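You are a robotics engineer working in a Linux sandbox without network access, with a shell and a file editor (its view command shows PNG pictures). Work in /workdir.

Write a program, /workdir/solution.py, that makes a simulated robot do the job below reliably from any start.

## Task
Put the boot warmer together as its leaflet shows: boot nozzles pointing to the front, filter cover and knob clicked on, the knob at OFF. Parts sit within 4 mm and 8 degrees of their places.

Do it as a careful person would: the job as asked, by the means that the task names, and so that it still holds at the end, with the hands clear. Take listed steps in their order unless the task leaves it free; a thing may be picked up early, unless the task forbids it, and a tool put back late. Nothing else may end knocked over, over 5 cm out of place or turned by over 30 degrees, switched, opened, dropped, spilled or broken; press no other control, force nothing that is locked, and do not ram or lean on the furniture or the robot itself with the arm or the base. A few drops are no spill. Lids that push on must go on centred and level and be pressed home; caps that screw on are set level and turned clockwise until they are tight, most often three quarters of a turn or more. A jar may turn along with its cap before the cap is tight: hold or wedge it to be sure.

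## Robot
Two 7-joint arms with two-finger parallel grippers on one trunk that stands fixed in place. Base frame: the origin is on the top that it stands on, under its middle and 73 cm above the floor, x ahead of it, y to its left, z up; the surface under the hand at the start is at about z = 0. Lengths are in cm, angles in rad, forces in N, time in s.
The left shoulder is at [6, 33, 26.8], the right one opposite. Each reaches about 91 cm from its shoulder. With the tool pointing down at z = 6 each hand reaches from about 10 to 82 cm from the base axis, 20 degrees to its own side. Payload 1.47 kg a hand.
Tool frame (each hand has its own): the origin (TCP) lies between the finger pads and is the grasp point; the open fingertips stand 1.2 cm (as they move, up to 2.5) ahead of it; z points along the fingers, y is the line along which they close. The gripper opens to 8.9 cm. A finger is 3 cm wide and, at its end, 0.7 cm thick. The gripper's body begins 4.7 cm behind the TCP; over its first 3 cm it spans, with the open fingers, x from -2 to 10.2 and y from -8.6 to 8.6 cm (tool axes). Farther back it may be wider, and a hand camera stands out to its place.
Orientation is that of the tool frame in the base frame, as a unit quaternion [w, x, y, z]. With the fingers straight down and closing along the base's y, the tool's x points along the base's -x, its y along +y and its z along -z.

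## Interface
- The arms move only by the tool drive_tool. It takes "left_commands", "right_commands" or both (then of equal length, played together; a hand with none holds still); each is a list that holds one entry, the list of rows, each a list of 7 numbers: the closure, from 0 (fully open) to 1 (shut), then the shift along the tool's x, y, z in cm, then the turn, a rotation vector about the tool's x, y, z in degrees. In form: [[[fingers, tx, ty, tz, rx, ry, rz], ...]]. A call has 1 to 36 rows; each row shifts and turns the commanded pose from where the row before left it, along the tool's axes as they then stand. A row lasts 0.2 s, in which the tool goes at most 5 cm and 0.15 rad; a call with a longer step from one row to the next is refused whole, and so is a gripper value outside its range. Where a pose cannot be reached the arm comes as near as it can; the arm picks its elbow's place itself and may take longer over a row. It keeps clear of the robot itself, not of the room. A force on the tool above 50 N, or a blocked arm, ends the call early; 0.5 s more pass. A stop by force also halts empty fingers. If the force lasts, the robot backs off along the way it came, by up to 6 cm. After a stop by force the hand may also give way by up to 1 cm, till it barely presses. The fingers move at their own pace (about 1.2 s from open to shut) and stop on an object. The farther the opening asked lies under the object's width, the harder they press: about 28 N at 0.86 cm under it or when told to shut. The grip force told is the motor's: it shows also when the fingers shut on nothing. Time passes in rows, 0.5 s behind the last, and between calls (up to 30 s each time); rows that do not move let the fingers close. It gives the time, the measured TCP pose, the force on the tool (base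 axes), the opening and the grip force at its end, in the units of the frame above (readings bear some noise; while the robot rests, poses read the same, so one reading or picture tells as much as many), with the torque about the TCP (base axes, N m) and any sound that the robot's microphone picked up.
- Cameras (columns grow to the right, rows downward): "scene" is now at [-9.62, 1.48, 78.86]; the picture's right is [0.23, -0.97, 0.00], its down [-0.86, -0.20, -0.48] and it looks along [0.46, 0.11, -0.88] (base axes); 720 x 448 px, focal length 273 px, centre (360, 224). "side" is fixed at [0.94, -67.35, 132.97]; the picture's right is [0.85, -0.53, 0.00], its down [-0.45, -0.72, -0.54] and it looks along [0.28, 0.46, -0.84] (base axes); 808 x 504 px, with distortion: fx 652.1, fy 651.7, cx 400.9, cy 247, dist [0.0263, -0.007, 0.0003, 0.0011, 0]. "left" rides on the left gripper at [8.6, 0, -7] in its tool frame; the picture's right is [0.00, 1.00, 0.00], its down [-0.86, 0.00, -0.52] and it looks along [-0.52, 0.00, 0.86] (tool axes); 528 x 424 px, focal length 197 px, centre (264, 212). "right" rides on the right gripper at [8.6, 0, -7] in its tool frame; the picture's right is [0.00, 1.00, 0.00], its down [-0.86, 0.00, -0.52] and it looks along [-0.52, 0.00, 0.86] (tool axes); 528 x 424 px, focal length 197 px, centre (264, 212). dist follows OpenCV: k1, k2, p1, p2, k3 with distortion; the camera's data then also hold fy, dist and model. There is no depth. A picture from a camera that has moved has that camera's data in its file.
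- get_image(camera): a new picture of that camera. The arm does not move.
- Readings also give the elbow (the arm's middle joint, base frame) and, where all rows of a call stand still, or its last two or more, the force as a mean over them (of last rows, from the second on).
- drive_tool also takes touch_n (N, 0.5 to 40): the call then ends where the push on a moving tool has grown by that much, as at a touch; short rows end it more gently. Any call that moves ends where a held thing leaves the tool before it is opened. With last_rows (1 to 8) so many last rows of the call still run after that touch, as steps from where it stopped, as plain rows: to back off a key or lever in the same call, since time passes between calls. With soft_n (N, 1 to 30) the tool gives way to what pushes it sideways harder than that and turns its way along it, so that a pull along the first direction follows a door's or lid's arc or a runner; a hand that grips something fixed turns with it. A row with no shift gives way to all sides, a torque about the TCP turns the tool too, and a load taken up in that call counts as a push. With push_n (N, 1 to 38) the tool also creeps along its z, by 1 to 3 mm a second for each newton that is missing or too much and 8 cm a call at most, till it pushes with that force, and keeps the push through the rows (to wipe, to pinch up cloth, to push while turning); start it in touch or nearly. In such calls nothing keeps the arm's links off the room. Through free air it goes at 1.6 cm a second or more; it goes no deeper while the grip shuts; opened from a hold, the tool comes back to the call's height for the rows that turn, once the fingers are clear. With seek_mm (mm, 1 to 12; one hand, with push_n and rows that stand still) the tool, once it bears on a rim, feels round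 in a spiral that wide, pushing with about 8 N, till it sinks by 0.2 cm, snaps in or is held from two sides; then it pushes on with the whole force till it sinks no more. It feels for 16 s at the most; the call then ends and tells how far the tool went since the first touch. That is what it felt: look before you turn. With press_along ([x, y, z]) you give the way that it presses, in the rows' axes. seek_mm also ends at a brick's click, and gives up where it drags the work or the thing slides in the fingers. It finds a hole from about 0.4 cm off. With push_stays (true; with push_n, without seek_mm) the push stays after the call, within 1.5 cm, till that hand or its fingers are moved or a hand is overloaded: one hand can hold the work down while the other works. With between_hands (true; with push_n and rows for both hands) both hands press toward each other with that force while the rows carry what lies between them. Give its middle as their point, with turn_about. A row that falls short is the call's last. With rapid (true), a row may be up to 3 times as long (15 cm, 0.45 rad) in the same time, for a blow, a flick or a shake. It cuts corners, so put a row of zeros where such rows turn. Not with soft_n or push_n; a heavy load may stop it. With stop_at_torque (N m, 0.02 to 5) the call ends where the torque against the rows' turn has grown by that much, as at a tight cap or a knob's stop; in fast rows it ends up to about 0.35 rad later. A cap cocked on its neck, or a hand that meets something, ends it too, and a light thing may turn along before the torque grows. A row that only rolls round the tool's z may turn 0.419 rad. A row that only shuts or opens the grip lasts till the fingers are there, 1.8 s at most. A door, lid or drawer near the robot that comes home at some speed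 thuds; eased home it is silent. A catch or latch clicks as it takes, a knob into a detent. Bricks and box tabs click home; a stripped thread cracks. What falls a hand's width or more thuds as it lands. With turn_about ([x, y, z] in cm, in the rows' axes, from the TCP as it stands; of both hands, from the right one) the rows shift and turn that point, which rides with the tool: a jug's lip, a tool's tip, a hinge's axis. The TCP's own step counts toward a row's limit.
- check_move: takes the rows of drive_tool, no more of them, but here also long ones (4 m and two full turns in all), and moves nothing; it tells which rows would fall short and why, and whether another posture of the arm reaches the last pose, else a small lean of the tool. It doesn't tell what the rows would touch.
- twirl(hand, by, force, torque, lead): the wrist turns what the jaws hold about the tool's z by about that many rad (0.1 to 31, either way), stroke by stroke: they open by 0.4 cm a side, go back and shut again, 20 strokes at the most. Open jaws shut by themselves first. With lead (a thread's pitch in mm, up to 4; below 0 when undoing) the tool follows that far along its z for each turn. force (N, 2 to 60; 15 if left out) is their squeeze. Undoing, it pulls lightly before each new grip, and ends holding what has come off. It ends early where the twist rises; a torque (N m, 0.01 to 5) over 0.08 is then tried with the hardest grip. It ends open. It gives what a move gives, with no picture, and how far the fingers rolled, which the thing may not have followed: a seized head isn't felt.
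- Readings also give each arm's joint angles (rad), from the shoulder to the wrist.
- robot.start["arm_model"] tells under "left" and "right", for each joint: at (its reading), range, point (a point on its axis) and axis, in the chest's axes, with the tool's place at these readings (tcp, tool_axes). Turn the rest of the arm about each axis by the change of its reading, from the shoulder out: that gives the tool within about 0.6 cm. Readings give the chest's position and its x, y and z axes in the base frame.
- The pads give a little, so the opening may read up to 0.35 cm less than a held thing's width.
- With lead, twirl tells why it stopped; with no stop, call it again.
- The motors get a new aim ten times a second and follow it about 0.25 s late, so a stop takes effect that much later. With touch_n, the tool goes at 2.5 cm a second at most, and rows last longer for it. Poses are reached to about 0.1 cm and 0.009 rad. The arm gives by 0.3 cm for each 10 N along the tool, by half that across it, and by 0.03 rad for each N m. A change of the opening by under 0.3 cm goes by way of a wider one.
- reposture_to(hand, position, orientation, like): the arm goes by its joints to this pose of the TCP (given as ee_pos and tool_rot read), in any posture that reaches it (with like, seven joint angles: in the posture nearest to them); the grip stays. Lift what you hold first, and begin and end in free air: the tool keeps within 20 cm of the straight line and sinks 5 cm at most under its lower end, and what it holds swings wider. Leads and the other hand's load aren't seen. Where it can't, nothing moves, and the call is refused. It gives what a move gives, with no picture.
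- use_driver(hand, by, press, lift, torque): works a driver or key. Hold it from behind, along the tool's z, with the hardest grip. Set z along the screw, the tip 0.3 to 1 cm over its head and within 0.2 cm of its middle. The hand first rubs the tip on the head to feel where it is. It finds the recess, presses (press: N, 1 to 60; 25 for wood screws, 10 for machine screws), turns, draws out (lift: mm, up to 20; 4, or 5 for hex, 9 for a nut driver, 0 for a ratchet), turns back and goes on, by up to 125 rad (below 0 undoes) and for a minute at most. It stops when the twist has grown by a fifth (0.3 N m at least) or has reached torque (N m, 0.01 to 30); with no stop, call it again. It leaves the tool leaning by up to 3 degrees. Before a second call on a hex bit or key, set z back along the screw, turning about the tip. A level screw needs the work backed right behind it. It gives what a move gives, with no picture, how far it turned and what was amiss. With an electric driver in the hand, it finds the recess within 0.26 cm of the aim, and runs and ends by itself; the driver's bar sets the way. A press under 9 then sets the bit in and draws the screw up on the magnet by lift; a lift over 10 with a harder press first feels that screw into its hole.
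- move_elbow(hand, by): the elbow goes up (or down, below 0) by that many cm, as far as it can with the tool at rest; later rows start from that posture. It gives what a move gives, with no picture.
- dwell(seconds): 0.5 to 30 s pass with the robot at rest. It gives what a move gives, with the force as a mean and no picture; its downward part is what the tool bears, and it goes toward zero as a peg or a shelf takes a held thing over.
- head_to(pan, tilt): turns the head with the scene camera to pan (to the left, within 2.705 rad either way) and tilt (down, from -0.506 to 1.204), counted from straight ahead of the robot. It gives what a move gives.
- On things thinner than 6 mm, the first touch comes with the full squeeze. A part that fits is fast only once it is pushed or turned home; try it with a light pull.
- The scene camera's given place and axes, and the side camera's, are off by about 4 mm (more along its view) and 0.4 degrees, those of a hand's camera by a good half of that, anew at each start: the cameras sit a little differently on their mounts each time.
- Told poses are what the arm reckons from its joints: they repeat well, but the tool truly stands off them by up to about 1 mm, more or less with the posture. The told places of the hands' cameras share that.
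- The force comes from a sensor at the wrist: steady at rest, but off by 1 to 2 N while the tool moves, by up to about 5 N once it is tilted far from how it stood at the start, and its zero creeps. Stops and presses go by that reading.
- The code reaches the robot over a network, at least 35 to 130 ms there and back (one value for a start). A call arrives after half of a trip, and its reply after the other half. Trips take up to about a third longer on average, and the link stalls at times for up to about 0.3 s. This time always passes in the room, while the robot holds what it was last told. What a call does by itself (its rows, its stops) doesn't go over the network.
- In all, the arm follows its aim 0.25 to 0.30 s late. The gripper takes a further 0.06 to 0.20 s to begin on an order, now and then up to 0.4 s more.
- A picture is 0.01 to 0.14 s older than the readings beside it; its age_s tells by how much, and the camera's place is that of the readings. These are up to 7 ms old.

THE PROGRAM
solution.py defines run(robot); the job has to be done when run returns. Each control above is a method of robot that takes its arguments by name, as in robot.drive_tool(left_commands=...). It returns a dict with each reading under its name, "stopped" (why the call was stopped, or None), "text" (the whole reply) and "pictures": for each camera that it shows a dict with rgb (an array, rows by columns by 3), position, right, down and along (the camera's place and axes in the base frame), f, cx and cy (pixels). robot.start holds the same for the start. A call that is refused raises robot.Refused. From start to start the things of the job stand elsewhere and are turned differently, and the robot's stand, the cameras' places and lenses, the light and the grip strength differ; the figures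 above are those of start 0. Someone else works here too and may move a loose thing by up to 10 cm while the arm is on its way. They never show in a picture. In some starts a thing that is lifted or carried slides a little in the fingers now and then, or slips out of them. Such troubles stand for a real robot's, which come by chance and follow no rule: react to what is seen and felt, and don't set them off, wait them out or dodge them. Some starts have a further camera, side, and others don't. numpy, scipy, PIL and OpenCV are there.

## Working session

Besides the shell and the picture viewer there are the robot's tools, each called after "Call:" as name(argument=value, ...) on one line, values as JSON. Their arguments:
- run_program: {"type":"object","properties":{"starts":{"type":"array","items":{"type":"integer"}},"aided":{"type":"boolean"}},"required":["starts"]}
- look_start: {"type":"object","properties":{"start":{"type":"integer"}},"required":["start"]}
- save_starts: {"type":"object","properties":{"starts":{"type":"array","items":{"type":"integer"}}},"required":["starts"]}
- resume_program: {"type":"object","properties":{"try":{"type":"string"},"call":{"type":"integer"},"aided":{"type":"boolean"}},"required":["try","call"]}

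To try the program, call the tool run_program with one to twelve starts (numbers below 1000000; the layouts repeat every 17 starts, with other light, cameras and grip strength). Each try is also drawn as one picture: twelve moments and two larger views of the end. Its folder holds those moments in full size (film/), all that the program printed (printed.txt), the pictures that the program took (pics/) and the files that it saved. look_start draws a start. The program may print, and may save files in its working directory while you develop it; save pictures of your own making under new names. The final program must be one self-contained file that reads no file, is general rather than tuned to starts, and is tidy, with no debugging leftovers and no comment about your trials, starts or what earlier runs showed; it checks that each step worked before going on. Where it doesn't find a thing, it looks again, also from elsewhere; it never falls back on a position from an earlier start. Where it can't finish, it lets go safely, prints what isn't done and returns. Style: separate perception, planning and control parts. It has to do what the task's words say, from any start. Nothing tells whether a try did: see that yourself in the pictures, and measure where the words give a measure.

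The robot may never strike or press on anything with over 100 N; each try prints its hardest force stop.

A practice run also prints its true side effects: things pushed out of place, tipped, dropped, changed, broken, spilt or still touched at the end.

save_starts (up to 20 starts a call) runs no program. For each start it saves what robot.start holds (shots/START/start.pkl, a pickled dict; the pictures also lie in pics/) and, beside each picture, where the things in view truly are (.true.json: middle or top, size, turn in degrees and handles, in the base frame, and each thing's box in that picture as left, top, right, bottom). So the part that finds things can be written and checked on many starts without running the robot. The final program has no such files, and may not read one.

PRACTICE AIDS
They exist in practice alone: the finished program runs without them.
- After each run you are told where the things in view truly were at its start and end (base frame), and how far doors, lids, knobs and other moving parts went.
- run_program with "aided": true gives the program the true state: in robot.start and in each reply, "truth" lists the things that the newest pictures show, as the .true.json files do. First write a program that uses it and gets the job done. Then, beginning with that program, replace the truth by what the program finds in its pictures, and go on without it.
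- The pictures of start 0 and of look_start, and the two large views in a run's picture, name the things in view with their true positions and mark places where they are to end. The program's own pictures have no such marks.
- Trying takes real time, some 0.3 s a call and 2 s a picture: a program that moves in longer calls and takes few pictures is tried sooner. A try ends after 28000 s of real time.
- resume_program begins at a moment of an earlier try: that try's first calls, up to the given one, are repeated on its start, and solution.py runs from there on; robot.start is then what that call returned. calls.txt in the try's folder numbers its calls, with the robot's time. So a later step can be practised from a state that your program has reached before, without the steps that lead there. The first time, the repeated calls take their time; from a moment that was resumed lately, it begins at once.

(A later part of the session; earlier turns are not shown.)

```bash
cd /workdir && cat src/s30_planning.py
```

```text
# ======================================================================================
# Planning: routes through the room, viewpoints, and how to take each part to its place
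# ======================================================================================

CRUISE = 14.5  # between places, the hand and its load stay above the tallest loose part
STAND_OFF = 11.0  # from this far back the hand looks at what it will take or has let go
HOVER = 3.0  # from this far up it aims what it holds
LIFT = 4.5  # this takes a part out of any socket
PLAY = 0.7  # room between an open finger and the part
DETOUR = 2.5  # the drawback of handling a part once more
SELF_MARGIN = 2.4  # the robot lets its hand come no nearer to itself
PARKING = {"left": shift(14, 60, 40) @ turn(Z, 250) @ DOWN, "right": shift(14, -60, 40) @ turn(Z, 110) @ DOWN}


@dataclass(eq=False)
class Leg:
    """A piece of a route: to a posture, with the tool on a straight line or else by the joints."""
    posture: np.ndarray
    by_joints: bool = False


class Mover:
    """An arm in its surroundings, with the fingers at one opening and perhaps a load between them."""

    def __init__(self, arm, obstacles, other_arm, gap, load=None):
        self.arm, self.hand = arm, hand_boxes(gap)
        self.laden = self.hand + (load or Boxes())
        self.obstacles = obstacles + other_arm + arm.housing
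        self.keep_out = (COLUMNS + other_arm.grown(1.0)).grown(SELF_MARGIN)
        around = obstacles + other_arm.grown(SELF_MARGIN)
        self.around_links = around[np.linalg.norm(around.poses[:, :2, 3] - arm.shoulder[:2], axis=1) > 1]

    def lowest(self, tools):
        """How low the hand and its load hang."""
        return (tools[:, 2, :3] @ self.laden.corners().reshape(-1, 3).T).min(1) + tools[:, 2, 3]

    def link_room(self, q):
        """How far the links stay from the obstacles."""
        distances = self.around_links.distance(self.arm.balls(q).reshape(-1, 3)).reshape(len(q), -1)
        return (distances - self.arm.ball_radii).min(1)

    def self_room(self, q):
        """How much farther the hand stays from the robot itself than it has to."""
        return self.hand.clearance(self.arm.tools(q), self.keep_out)

    def room(self, q):
        by_robot = np.minimum(self.link_room(q), self.self_room(q))
        return np.minimum(self.laden.clearance(self.arm.tools(q), self.obstacles), by_robot + 0.7)

    def _climb(self, q, room):
        """Postures from q straight upward while they keep that much room, and how low the hand hangs in each."""
        T = self.arm.tools(q)
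        lowest = self.lowest(T)[0]
        rises = np.arange(0, max(CRUISE + 35 - lowest, 1), 1.25)
        above, reached = self.arm.follow(np.array([shift(z=rise) @ T[0] for rise in rises]), q)
        count = max(np.cumprod(reached & (self.room(above) > room)).sum(), 1)
        return above[:count], lowest + rises[:count]

    def _bends(self, a, b):
        """Postures to pass through on the way from a to b: none, on the straight line, or nearer the robot."""
        yield []
        middle = (a + b) / 2
        A, B, halfway = self.arm.tools([a, b, middle])
        midpoint = np.r_[(A + B)[:2, 3] / 2, max(A[2, 3], B[2, 3])]
        hub = np.array([self.arm.shoulder[0] + 30, 0.8 * self.arm.shoulder[1], midpoint[2] + 4])
        for point in (midpoint, (midpoint + hub) / 2, hub):
            q, reached = self.arm.follow(pose(halfway[:3, :3], point)[None], middle)
            if reached[0]:
                yield [q[0]]

    def _room_along(self, *keys):
        """The least room on the way through some postures."""
        sweeps = [np.linspace(p, q, int(np.abs(q - p).max() / 0.04) + 2) for p, q in zip(keys, keys[1:])]
        return self.room(np.concatenate(sweeps)).min()

    def route(self, start, goal):
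        """Legs that lead up, across and down from one posture to another, or None."""
        ends = np.minimum(self.room(np.array([start, goal])) - 0.15, 0.5)
        if np.abs(goal - start).max() < 0.2 and self._room_along(start, goal) > ends.min():
            return [Leg(goal)]
        (up, up_levels), (down, down_levels) = self._climb(start, ends[0]), self._climb(goal, ends[1])
        steps = sorted({(min(up_levels.searchsorted(CRUISE + rise), len(up) - 1),
                         min(down_levels.searchsorted(CRUISE + rise), len(down) - 1))
                        for rise in (0, 5, 10, 15, 20, 27, 35)})
        best, most = None, 0.9
        for i, j in steps:
            for bend in self._bends(up[i], down[j]):
                room = self._room_along(up[i], *bend, down[j])
                if room > most:
                    across = [Leg(q, by_joints=True) for q in (*bend, down[j])]
                    best, most = [Leg(up[i])] * bool(i) + across + [Leg(goal)] * bool(j), room + 0.2
                if room > 2.5:
                    return best
        return best

    def route_by_way_of(self, start, haven, goal):
        """A route that calls at a safe posture if there is no direct one."""
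        direct = self.route(start, goal)
        if direct is not None:
            return direct
        out, back = self.route(start, haven), self.route(haven, goal)
        return None if out is None or back is None else out + back


def viewpoint(target, distance, azimuth, elevation, lead=12.0):
    """The tool pose whose camera stands at this bearing from the target.

    The target then shows lead degrees off the tool's axis, toward the fingers.
    """
    bearing = turn(Z, azimuth) @ turn(Y, 90 - elevation)
    T = bearing @ turn(Y, -lead) @ turn(X, 180)
    T[:3, 3] = target + distance * bearing[:3, 2] - T[:3, :3] @ CAMERA_MOUNT[:3, 3]
    return T


def opening_for(width):
    return min(width + 2 * PLAY, OPEN_GAP)


def reaching_hand(width):
    """The room that the hand takes up while it comes in along its axis and shuts on that width."""
    opening = opening_for(width)
    palms = [palm_boxes(opening).at(shift(z=-back)) for back in np.linspace(0, STAND_OFF, 4)]
    return sum(palms, finger_boxes(opening) + finger_boxes(width)[[0, 4]])


# Where on the pads a part's grip point may lie: to the side, and behind the tips.
PAD_SPOTS = [(0, 0.6), (0.6, 0.6), (-0.6, 0.6), (0, 0.15), (1.1, 0.4), (-1.1, 0.4)]


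def pad_drawback(kind, grasps, width):
    """Grows as the pads bear on less of the part, and farther from the line along which it is pushed home."""
    cells = ground_grid((-1.35, 1.4), (0.15, 2.6), 0.3).reshape(-1, 3)
    pad = np.c_[cells[:, 0], cells[:, 2], fingertip(width) - cells[:, 1]]
    points = pad @ grasps[:, :3, :3].transpose(0, 2, 1) + grasps[:, None, :3, 3]
    bearing = kind.boxes.distance(points.reshape(-1, 3)).reshape(len(grasps), -1) < 0
    area = 0.09 * bearing.sum(1) + 1e-6
    centre = 0.09 * (points * bearing[..., None]).sum(1) / area[:, None]
    return np.where(area > 0.6, 3 / area + 0.4 * np.hypot(centre[:, 0], centre[:, 1]), np.inf)


@cache
def grasps_of(kind):
    """For each width: tool poses in the part's frame and their drawbacks, by approach and by spot on the pads."""
    groups = {}
    for axis, width, drawback, points in kind.grips:
        first = X if abs(axis @ Z) > 0.9 else -Z
        for (rank, point), side, angle in itertools.product(enumerate(points), (1, -1), range(0, 360, 15)):
            z = apply(turn(axis, angle), first)
            T = pose(np.array([np.cross(side * axis, z), side * axis, z]).T, point)
            groups.setdefault(width, []).append([(T @ shift(-aside, 0, behind - fingertip(width)),
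                                                  drawback + 0.05 * rank + 0.2 * abs(aside)) for aside, behind in PAD_SPOTS])
    grasps = {}
    for width, rows in groups.items():
        poses, costs = (np.array([[entry[k] for entry in row] for row in rows]) for k in (0, 1))
        flat = poses.reshape(-1, 4, 4)
        free = ((palm_boxes(width).clearance(flat, kind.boxes, 1) > 0.6)
                & (finger_boxes(width + 0.3).clearance(flat, kind.boxes, 1) > 0))
        grasps[width] = poses, costs + np.where(free, pad_drawback(kind, flat, width), np.inf).reshape(costs.shape)
    return grasps


def crowding(room, wanted, least):
    """The drawback of having so little room."""
    return np.where(room > least, 3 * np.maximum(1 - room / wanted, 0) ** 2, np.inf)


@dataclass
class Transfer:
    """A way to take a thing to a goal. The grasp is the tool's pose in the part's frame."""
    cost: float
    side: str
    thing: Thing
    grasp: np.ndarray
    width: float
    goal: np.ndarray
    at_pick: np.ndarray
    at_goal: np.ndarray
    place: Place = None
    backs_out: bool = False
    drags: bool = False

    @property
    def pick(self):
        return self.thing.pose @ self.grasp

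    @property
    def lifted(self):
        """Where the route sets off: straight above the pick, or back along the fingers if something overhangs it."""
        return shift(z=LIFT) @ self.pick @ shift(z=-STAND_OFF * self.backs_out)

    @property
    def clear_of_part(self):
        """How far back from the pick the fingertips are still short of the part."""
        skin = apply(inverse(self.grasp), self.thing.kind.skin)
        return min(fingertip(self.width) - skin[np.abs(skin[:, 0]) < 2.2, 2].min() + 2.0, STAND_OFF - 3)

    @property
    def load(self):
        return self.thing.kind.boxes.at(inverse(self.grasp))

    @property
    def release(self):
        return self.goal @ self.grasp

    @property
    def hover(self):
        return shift(z=HOVER + (self.place.slide if self.place else 0)) @ self.release


class Planner:
    """Chooses grasps and viewpoints. It reckons with one arm at work and the other one parked."""

    def __init__(self, arms):
        self.arms = arms
        self.parked = {side: arm.solve(PARKING[side][None])[0][0] for side, arm in arms.items()}
        self.shoulders = sum((arm.housing for arm in arms.values()), Boxes())
        self.mishaps = []  # hands, and tool poses that have brought them trouble

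    def _mover(self, scene, side, without, gap, load=None, other_arm=None):
        other = HANDS[side == "left"]
        other_arm = other_arm or self.arms[other].boxes(self.parked[other]) + hand_boxes(OPEN_GAP).at(PARKING[other])
        return Mover(self.arms[side], scene.ground + scene.wall + scene.solids(without), other_arm, gap, load)

    def _wariness(self, side, tools):
        """The drawback of poses that are like those which have brought trouble."""
        drawback = np.zeros(len(tools))
        for hand, T in self.mishaps:
            near = np.linalg.norm(tools[:, :3, 3] - T[:3, 3], axis=1) < 6
            angles = np.linalg.norm(rotation_vector(tools[:, :3, :3] @ T[:3, :3].T), axis=1)
            alike = np.maximum(1 - angles / 0.8, 0)
            drawback += near * (0.4 + 1.6 * alike if hand == side else 0.6 * alike)
        return drawback

    @staticmethod
    def _stance(scene, tools, width):
        """The drawback of the hand's slant: infinite if it points upward or the fingertips meet the ground."""
        slant = np.arccos(np.clip(-tools[..., 2, 2], -1, 1))
        corners = np.array([(x, y, fingertip(width), 1) for x in (-1.6, 1.6)
                            for y in np.array([-1, 1]) * (opening_for(width) / 2 + 0.75)])
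        tips = np.einsum("...ij,cj->...ci", tools[..., :3, :], corners)
        above = (tips[..., 2] - scene.height(tips.reshape(-1, 3)).reshape(tips.shape[:-1])).min(-1)
        return np.where((slant < 1.65) & (above > 0.15), 1.2 * slant ** 2 + 0.6 * slant ** 4, np.inf)

    def cramp(self, scene, thing, tools, width):
        """The drawback of what stands around the hand at these poses."""
        hand = reaching_hand(width)
        others = scene.fixtures() + scene.wall + self.shoulders + boxes_of(t for t in scene.loose if t is not thing)
        floor = scene.ground + (BASE_BOXES + BASE_FITTINGS).at(scene.base)
        return (crowding(hand.clearance(tools, others, 1.5), 1.5, 0.25)
                + crowding(hand.clearance(tools, boxes_of(scene.assembled()), 0.8), 0.8, 0.15)
                + crowding(hand.clearance(tools, floor, 0.3), 0.3, 0.03) / 3
                + crowding(palm_boxes(opening_for(width)).clearance(tools, floor, 1.5), 1.5, 0.4))

    def _postures(self, scene, side, thing, tools, width):
        """The arm's postures for some tool poses, and their drawbacks."""
        q, strain = self.arms[side].solve(tools)
        mover = self._mover(scene, side, thing, opening_for(width))
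        crossing = np.maximum(-np.sign(self.arms[side].shoulder[1]) * tools[:, 1, 3], 0)
        return q, (strain + crowding(mover.link_room(q), 3.0, 0.0) + crowding(mover.self_room(q), 0.8, 0.0) / 2
                   + 0.015 * crossing + self._wariness(side, tools))

    def _options(self, scene, thing, goals, place):
        for width, (grasps, costs) in grasps_of(thing.kind).items():
            costs = costs + self._stance(scene, thing.pose @ grasps, width)
            usable = np.isfinite(costs)
            costs[usable] += self.cramp(scene, thing, thing.pose @ grasps[usable], width)
            grasps, costs = (values[np.isfinite(costs).any(1)] for values in (grasps, costs))
            if not len(grasps):
                continue
            both = np.array([costs + self._stance(scene, goal @ grasps, width) for goal in goals])
            for side in self.arms:
                at_pick, effort = self._postures(scene, side, thing, thing.pose @ grasps[:, 0], width)
                totals = both.min(2) + effort
                ranks = totals.argsort(1).argsort(1)
                g, n = np.nonzero(np.isfinite(totals) & (ranks < max(400 // len(goals), 25)))
                if not len(n):
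                    continue
                chosen = grasps[n, both[g, n].argmin(1)]
                at_goal, effort = self._postures(scene, side, thing, goals[g] @ chosen, width)
                totals = (totals[g, n] + effort + self.cramp(scene, thing, goals[g] @ chosen, width)
                          + 0.04 * ((at_goal - at_pick[n]) ** 2).sum(1))
                yield from (Transfer(totals[k], side, thing, chosen[k], width, goals[g[k]], at_pick[n[k]], at_goal[k], place)
                            for k in np.nonzero(np.isfinite(totals))[0])

    def _rehearse(self, scene, transfer):
        """Whether the arm can do every leg of a transfer."""
        arm, back = self.arms[transfer.side], shift(z=-STAND_OFF)
        stops = [transfer.pick @ back, shift(z=LIFT) @ transfer.pick, transfer.lifted, transfer.pick,
                 transfer.hover, transfer.release @ back]
        q, reached = arm.follow(np.array(stops), np.repeat([transfer.at_pick, transfer.at_goal], (4, 2), 0))
        empty = self._mover(scene, transfer.side, None, opening_for(transfer.width))
        laden = self._mover(scene, transfer.side, transfer.thing, transfer.width, transfer.load)
        if not reached.all() or min(empty.link_room(q).min(), empty.self_room(q).min()) < 0:
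            return False
        if not transfer.drags and (laden.room(np.r_[np.linspace(q[1], q[2], 5), q[4:5]]).min() < 0.2
                                   or laden.route(q[2], q[4]) is None):
            return False
        return all(empty.route(self.parked[transfer.side], q[k]) is not None for k in (0, 5))

    def _best(self, scene, options, rank=lambda option: option.cost):
        """The best of some transfers that works. Those that are much like one that doesn't are passed over."""
        failed = []
        for option in sorted(options, key=rank):
            postures = np.r_[option.at_pick, option.at_goal]
            if any(np.abs(postures - other).max() < 0.08 for other in failed):
                continue
            for way in (option, replace(option, backs_out=True)):
                if self._rehearse(scene, way):
                    return way
            failed.append(postures)
            if len(failed) > 40:
                break
        return None

    def _fittings(self, scene, thing, place):
        if thing.kind is KNOB and thing.pose[2, 2] < 0.7:
            return []
        return list(self._options(scene, thing, np.array([scene.base @ place.pose @ S for S in place.turns]), place))

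    @staticmethod
    def free_spots(scene, thing, count=4):
        """Level spots with room around them, well apart."""
        points = apply(scene.board, ground_grid((-24, 26), (-70, 70), 2.0)).reshape(-1, 3)
        points[:, 2] = scene.height(points)
        reach = np.ptp(thing.kind.shape.vertices, axis=0).max() / 2 + 1
        rim = [points + reach * turn(Z, angle)[:3, 0] for angle in range(0, 360, 45)]
        level = np.all([(scene.height(p) == points[:, 2]) & (scene.table.distance(p * [1, 1, 0] - 4 * Z) < -0.9)
                        for p in rim], 0) & (points[:, 2] < 2)
        room = np.minimum(scene.solids(thing).distance(points + Z), -scene.table.grown((0, 0, 50)).distance(points) + 3)
        appeal = np.where(level & (room > reach + 1), np.minimum(room, 14) - 0.03 * np.abs(points - thing.middle).sum(1), -np.inf)
        spots = []
        while len(spots) < count and np.isfinite(appeal.max()):
            spots.append(points[appeal.argmax()])
            appeal[np.linalg.norm(points - spots[-1], axis=1) < 12] = -np.inf
        return spots

    def _set_downs(self, scene, thing, rest):
        """Transfers that leave a thing resting in a certain way on a free spot."""
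        turns = [rest @ S for S in thing.kind.symmetries]
        turns = [T for k, T in enumerate(turns) if not any(T[2, :3] @ other[2, :3] > 0.95 for other in turns[:k])]
        goals = [shift(*spot) @ turn(Z, yaw) @ T for spot in self.free_spots(scene, thing)
                 for yaw in range(0, 360, 45) for T in turns]
        return list(self._options(scene, thing, np.array(goals), None)) if goals else []

    def _effort_from(self, scene, thing, T, place):
        """How hard a thing would be to fit if it lay elsewhere: at once, or after standing it up."""
        moved = Thing(thing.kind, T)
        scene = replace(scene, loose=[moved if other is thing else other for other in scene.loose])
        direct = min((option.cost for option in self._fittings(scene, moved, place)), default=np.inf)
        return direct if direct < np.inf or T[2, 2] > 0.9 else 2 * DETOUR + 10 * np.arccos(T[2, 2])

    def _regrasp(self, scene, thing, place):
        """The best transfer that sets a thing down to be gripped anew, its cost including what follows."""
        now = max(thing.kind.rests, key=lambda rest: max((rest @ S)[2, :3] @ thing.pose[2, :3] for S in thing.kind.symmetries))
        candidates = []
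        for rest in sorted(thing.kind.rests, key=lambda rest: (rest is not now and rest[2, 2] < 0.99, -rest[2, 2])):
            if rest is not now and rest[2, 2] < 0.99 and min((c.cost for c in candidates), default=np.inf) < 4 * DETOUR:
                break
            by_heading = {}
            for option in sorted(self._set_downs(scene, thing, rest), key=lambda option: option.cost):
                by_heading.setdefault(() if rest[2, 2] > 0.99 else tuple(option.goal[:2, 2].round(1)), []).append(option)
            for options in by_heading.values():
                best = self._best(scene, options[:8])
                if best:
                    candidates.append(replace(best, cost=best.cost + DETOUR + self._effort_from(scene, thing, best.goal, place)))
        return min(candidates, key=lambda option: option.cost, default=None)

    def _clearing(self, scene, thing, place):
        """The best transfer that takes a neighbour out of a thing's way, its cost including what follows."""
        candidates = []
        for other in scene.loose:
            if other is not thing and np.linalg.norm(other.middle - thing.middle) < 14:
                cleared = replace(scene, loose=[t for t in scene.loose if t is not other])
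                effort = self._effort_from(cleared, thing, thing.pose, place)
                best = self._best(scene, self._set_downs(scene, other, other.kind.rests[0])) if effort < 2 * DETOUR else None
                if best:
                    candidates.append(replace(best, cost=best.cost + DETOUR + effort))
        return min(candidates, key=lambda option: option.cost, default=None)

    def _slides(self, scene, thing):
        """Level, free shifts that bring a thing into more open surroundings, the best first."""
        solids = scene.solids(thing) + scene.wall
        shifts = np.array([distance * turn(Z, angle)[:3, 0] for distance in (4, 8, 12, 16) for angle in range(0, 360, 20)])
        over = thing.middle + np.r_[[0 * X], shifts][:, None] + np.outer((0, 6, 12), Z)
        openness = np.minimum((solids + self.shoulders).distance(over.reshape(-1, 3)), 12).reshape(-1, 3).mean(1)
        gains = openness[1:] - openness[0] - 0.1 * np.linalg.norm(shifts, axis=1)
        least = thing.kind.boxes.clearance(thing.pose[None], solids, 0.9)[0] - 0.1
        skin = apply(thing.pose, thing.kind.skin[::5])
        for k in np.argsort(-gains)[:(gains > 0.5).sum()]:
            path = np.outer(np.linspace(0.1, 1, 10), shifts[k])
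            swept = (skin + path[:, None]).reshape(-1, 3)
            if (thing.kind.boxes.clearance(np.array([shift(*p) @ thing.pose for p in path]), solids, 1).min() > least
                    and scene.height(swept).max() <= scene.height(skin).max()
                    and not np.ptp(scene.height(skin + shifts[k]))
                    and scene.table.distance(swept * [1, 1, 0] - 2.5 * Z).max() < -2):
                yield shifts[k]

    def _drag(self, scene, thing):
        """A transfer that slides a thing into the open, with the shut fingertips pressing on its top."""
        eye = apply(thing.pose, thing.kind.mass_centre) + 20 * Z
        top = eye - Z * min(thing.boxes.depth(eye, -Z[None])[0], 20)
        leans = [turn(Z, azimuth) @ turn(Y, slant) @ DOWN @ turn(Z, roll) for azimuth in range(0, 360, 30)
                 for slant in (0, 15, 30, 45) for roll in range(0, 360, 90)]
        tools = np.array([shift(*top) @ T @ shift(*np.sign(T[2, :2].round(2)) * (1.5, 0.7), -fingertip(0)) for T in leans])
        costs = 2 * (1 + tools[:, 2, 2]) + self.cramp(scene, thing, tools, 0)
        tools, costs = tools[np.isfinite(costs)], costs[np.isfinite(costs)]
        for offset in itertools.islice(self._slides(scene, thing), 8 * bool(len(tools))):
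            moved = shift(*offset)
            totals = costs + sum(self.cramp(scene, thing, shift(*offset * k / 4) @ tools, 0) for k in range(1, 5))
            options = []
            for side in self.arms:
                (at_pick, first), (at_goal, last) = (self._postures(scene, side, thing, T, 0) for T in (tools, moved @ tools))
                sums = totals + first + last + np.where(np.abs(at_goal - at_pick).max(1) < 1, 0, np.inf)
                options += [Transfer(sums[k], side, thing, inverse(thing.pose) @ tools[k], 0, moved @ thing.pose,
                                     at_pick[k], at_goal[k], drags=True) for k in np.nonzero(np.isfinite(sums))[0]]
            best = self._best(scene, options)
            if best:
                return best
        return None

    def put_aside(self, scene, transfer, joints):
        """The same transfer with a new goal: a free spot, on which the part rests as it did before."""
        kind, side = transfer.thing.kind, transfer.side
        spots = [shift(*spot) @ turn(Z, yaw) @ shift(*-transfer.thing.middle) @ transfer.thing.pose
                 for spot in self.free_spots(scene, transfer.thing, 8) for yaw in range(0, 360, 30)]
        goals = np.array([settled(kind, T, scene) for T in spots]).reshape(-1, 4, 4)
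        q, effort = self._postures(scene, side, None, goals @ transfer.grasp, transfer.width)
        effort += self.cramp(scene, None, shift(z=0.5) @ goals @ transfer.grasp, transfer.width)
        laden = self._mover(scene, side, None, transfer.width, transfer.load)
        for k in np.argsort(effort)[:np.isfinite(effort).sum()]:
            aside = replace(transfer, goal=goals[k], at_goal=q[k], place=None)
            above, reached = self.arms[side].follow(aside.hover[None], q[k])
            if reached[0] and laden.route(joints, above[0]) is not None:
                return aside
        return None

    @staticmethod
    def _outlooks(mover, targets, blockers, distances, elevations):
        """Poses from which a hand's camera sees some points, with their postures, lines of sight and drawbacks."""
        middle = targets.mean(0)
        tools = np.array([viewpoint(middle, distance, azimuth, elevation) for distance in distances
                          for elevation in elevations for azimuth in range(0, 360, 30)])
        eyes = (tools @ CAMERA_MOUNT)[:, :3, 3]
        hidden = np.array([blockers.hide(eye, targets).mean() for eye in eyes])
        q, strain = mover.arm.solve(tools)
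        safe = (mover.lowest(tools) > CRUISE - 1) & (mover.room(q) > 2.5)
        costs = strain + 2 * hidden + np.linalg.norm(eyes - middle, axis=1) / 20
        return tools, q, unit(middle - eyes), np.where(safe, costs, np.inf)

    def viewpoints(self, scene, point, sides, load=None, count=3):
        """A hand, and poses from which it sees a point from different sides. Earlier sides are favoured."""
        targets = point + np.array([Z, 2 * X, -2 * X, 2 * Y, -2 * Y]) + Z
        blockers = scene.solids()[scene.solids().distances(point[None])[:, 0] > 2.5]
        tours = []
        for rank, side in enumerate(sides):
            mover = self._mover(scene, side, None, OPEN_GAP, load)
            tools, q, sights, costs = self._outlooks(mover, targets, blockers, (27, 34), (58, 72))
            chosen, total = [], 0.5 * rank
            while len(chosen) < count and np.isfinite(costs.min()):
                chosen.append(costs.argmin())
                total += costs.min() - 10
                costs = costs + 4 * np.maximum(1 - np.linalg.norm(sights - sights[chosen[-1]], axis=1) / 0.7, 0)
            tours.append((total, side, [tools[k] for k in sorted(chosen, key=lambda k: q[k, 6])]))
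        return min(tours, key=lambda tour: tour[0])[1:]

    def side_viewpoints(self, scene, transfer, holder):
        """Poses from which the other hand sees a hovering part and its goal from the side, the best first."""
        kind, hover = transfer.thing.kind, transfer.hover
        mover = self._mover(scene, HANDS[transfer.side == "left"], None, OPEN_GAP, None, holder + transfer.load.at(hover))
        foot = (hover @ inverse(transfer.grasp))[:3, 3]
        targets = foot + np.outer((-HOVER + 0.5, -1, 0, 1, 0.6 * kind.shape.middle[2], kind.shape.middle[2]), Z)
        tools, _, sights, costs = self._outlooks(mover, targets, scene.solids() + holder, (21, 27, 34), (20, 35, 50))
        own_sight = unit(foot - (hover @ CAMERA_MOUNT)[:3, 3])
        costs += 2 * (sights @ own_sight) ** 2 - (sights @ hover[:3, 1]) ** 2
        return tools[np.argsort(costs)[:min(np.isfinite(costs).sum(), 6)]]

    def next_transfer(self, scene, place, busy):
        """What to do next to fill a place: fit a part, or first make that easier. The busy hand is favoured."""
        things = [thing for thing in scene.loose if thing.kind is place.kind]
        options = [option for thing in things for option in self._fittings(scene, thing, place)]
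        plans = [self._best(scene, options, lambda option: option.cost - 0.2 * (option.side == busy))]
        for detour, thing in itertools.product((self._clearing, self._regrasp), things):
            if min((plan.cost for plan in plans if plan), default=np.inf) > 2 * DETOUR:
                plans.append(detour(scene, thing, place))
        if not any(plans):
            plans = [self._drag(scene, thing) for thing in things]
        return min(filter(None, plans), key=lambda plan: plan.cost, default=None)
```

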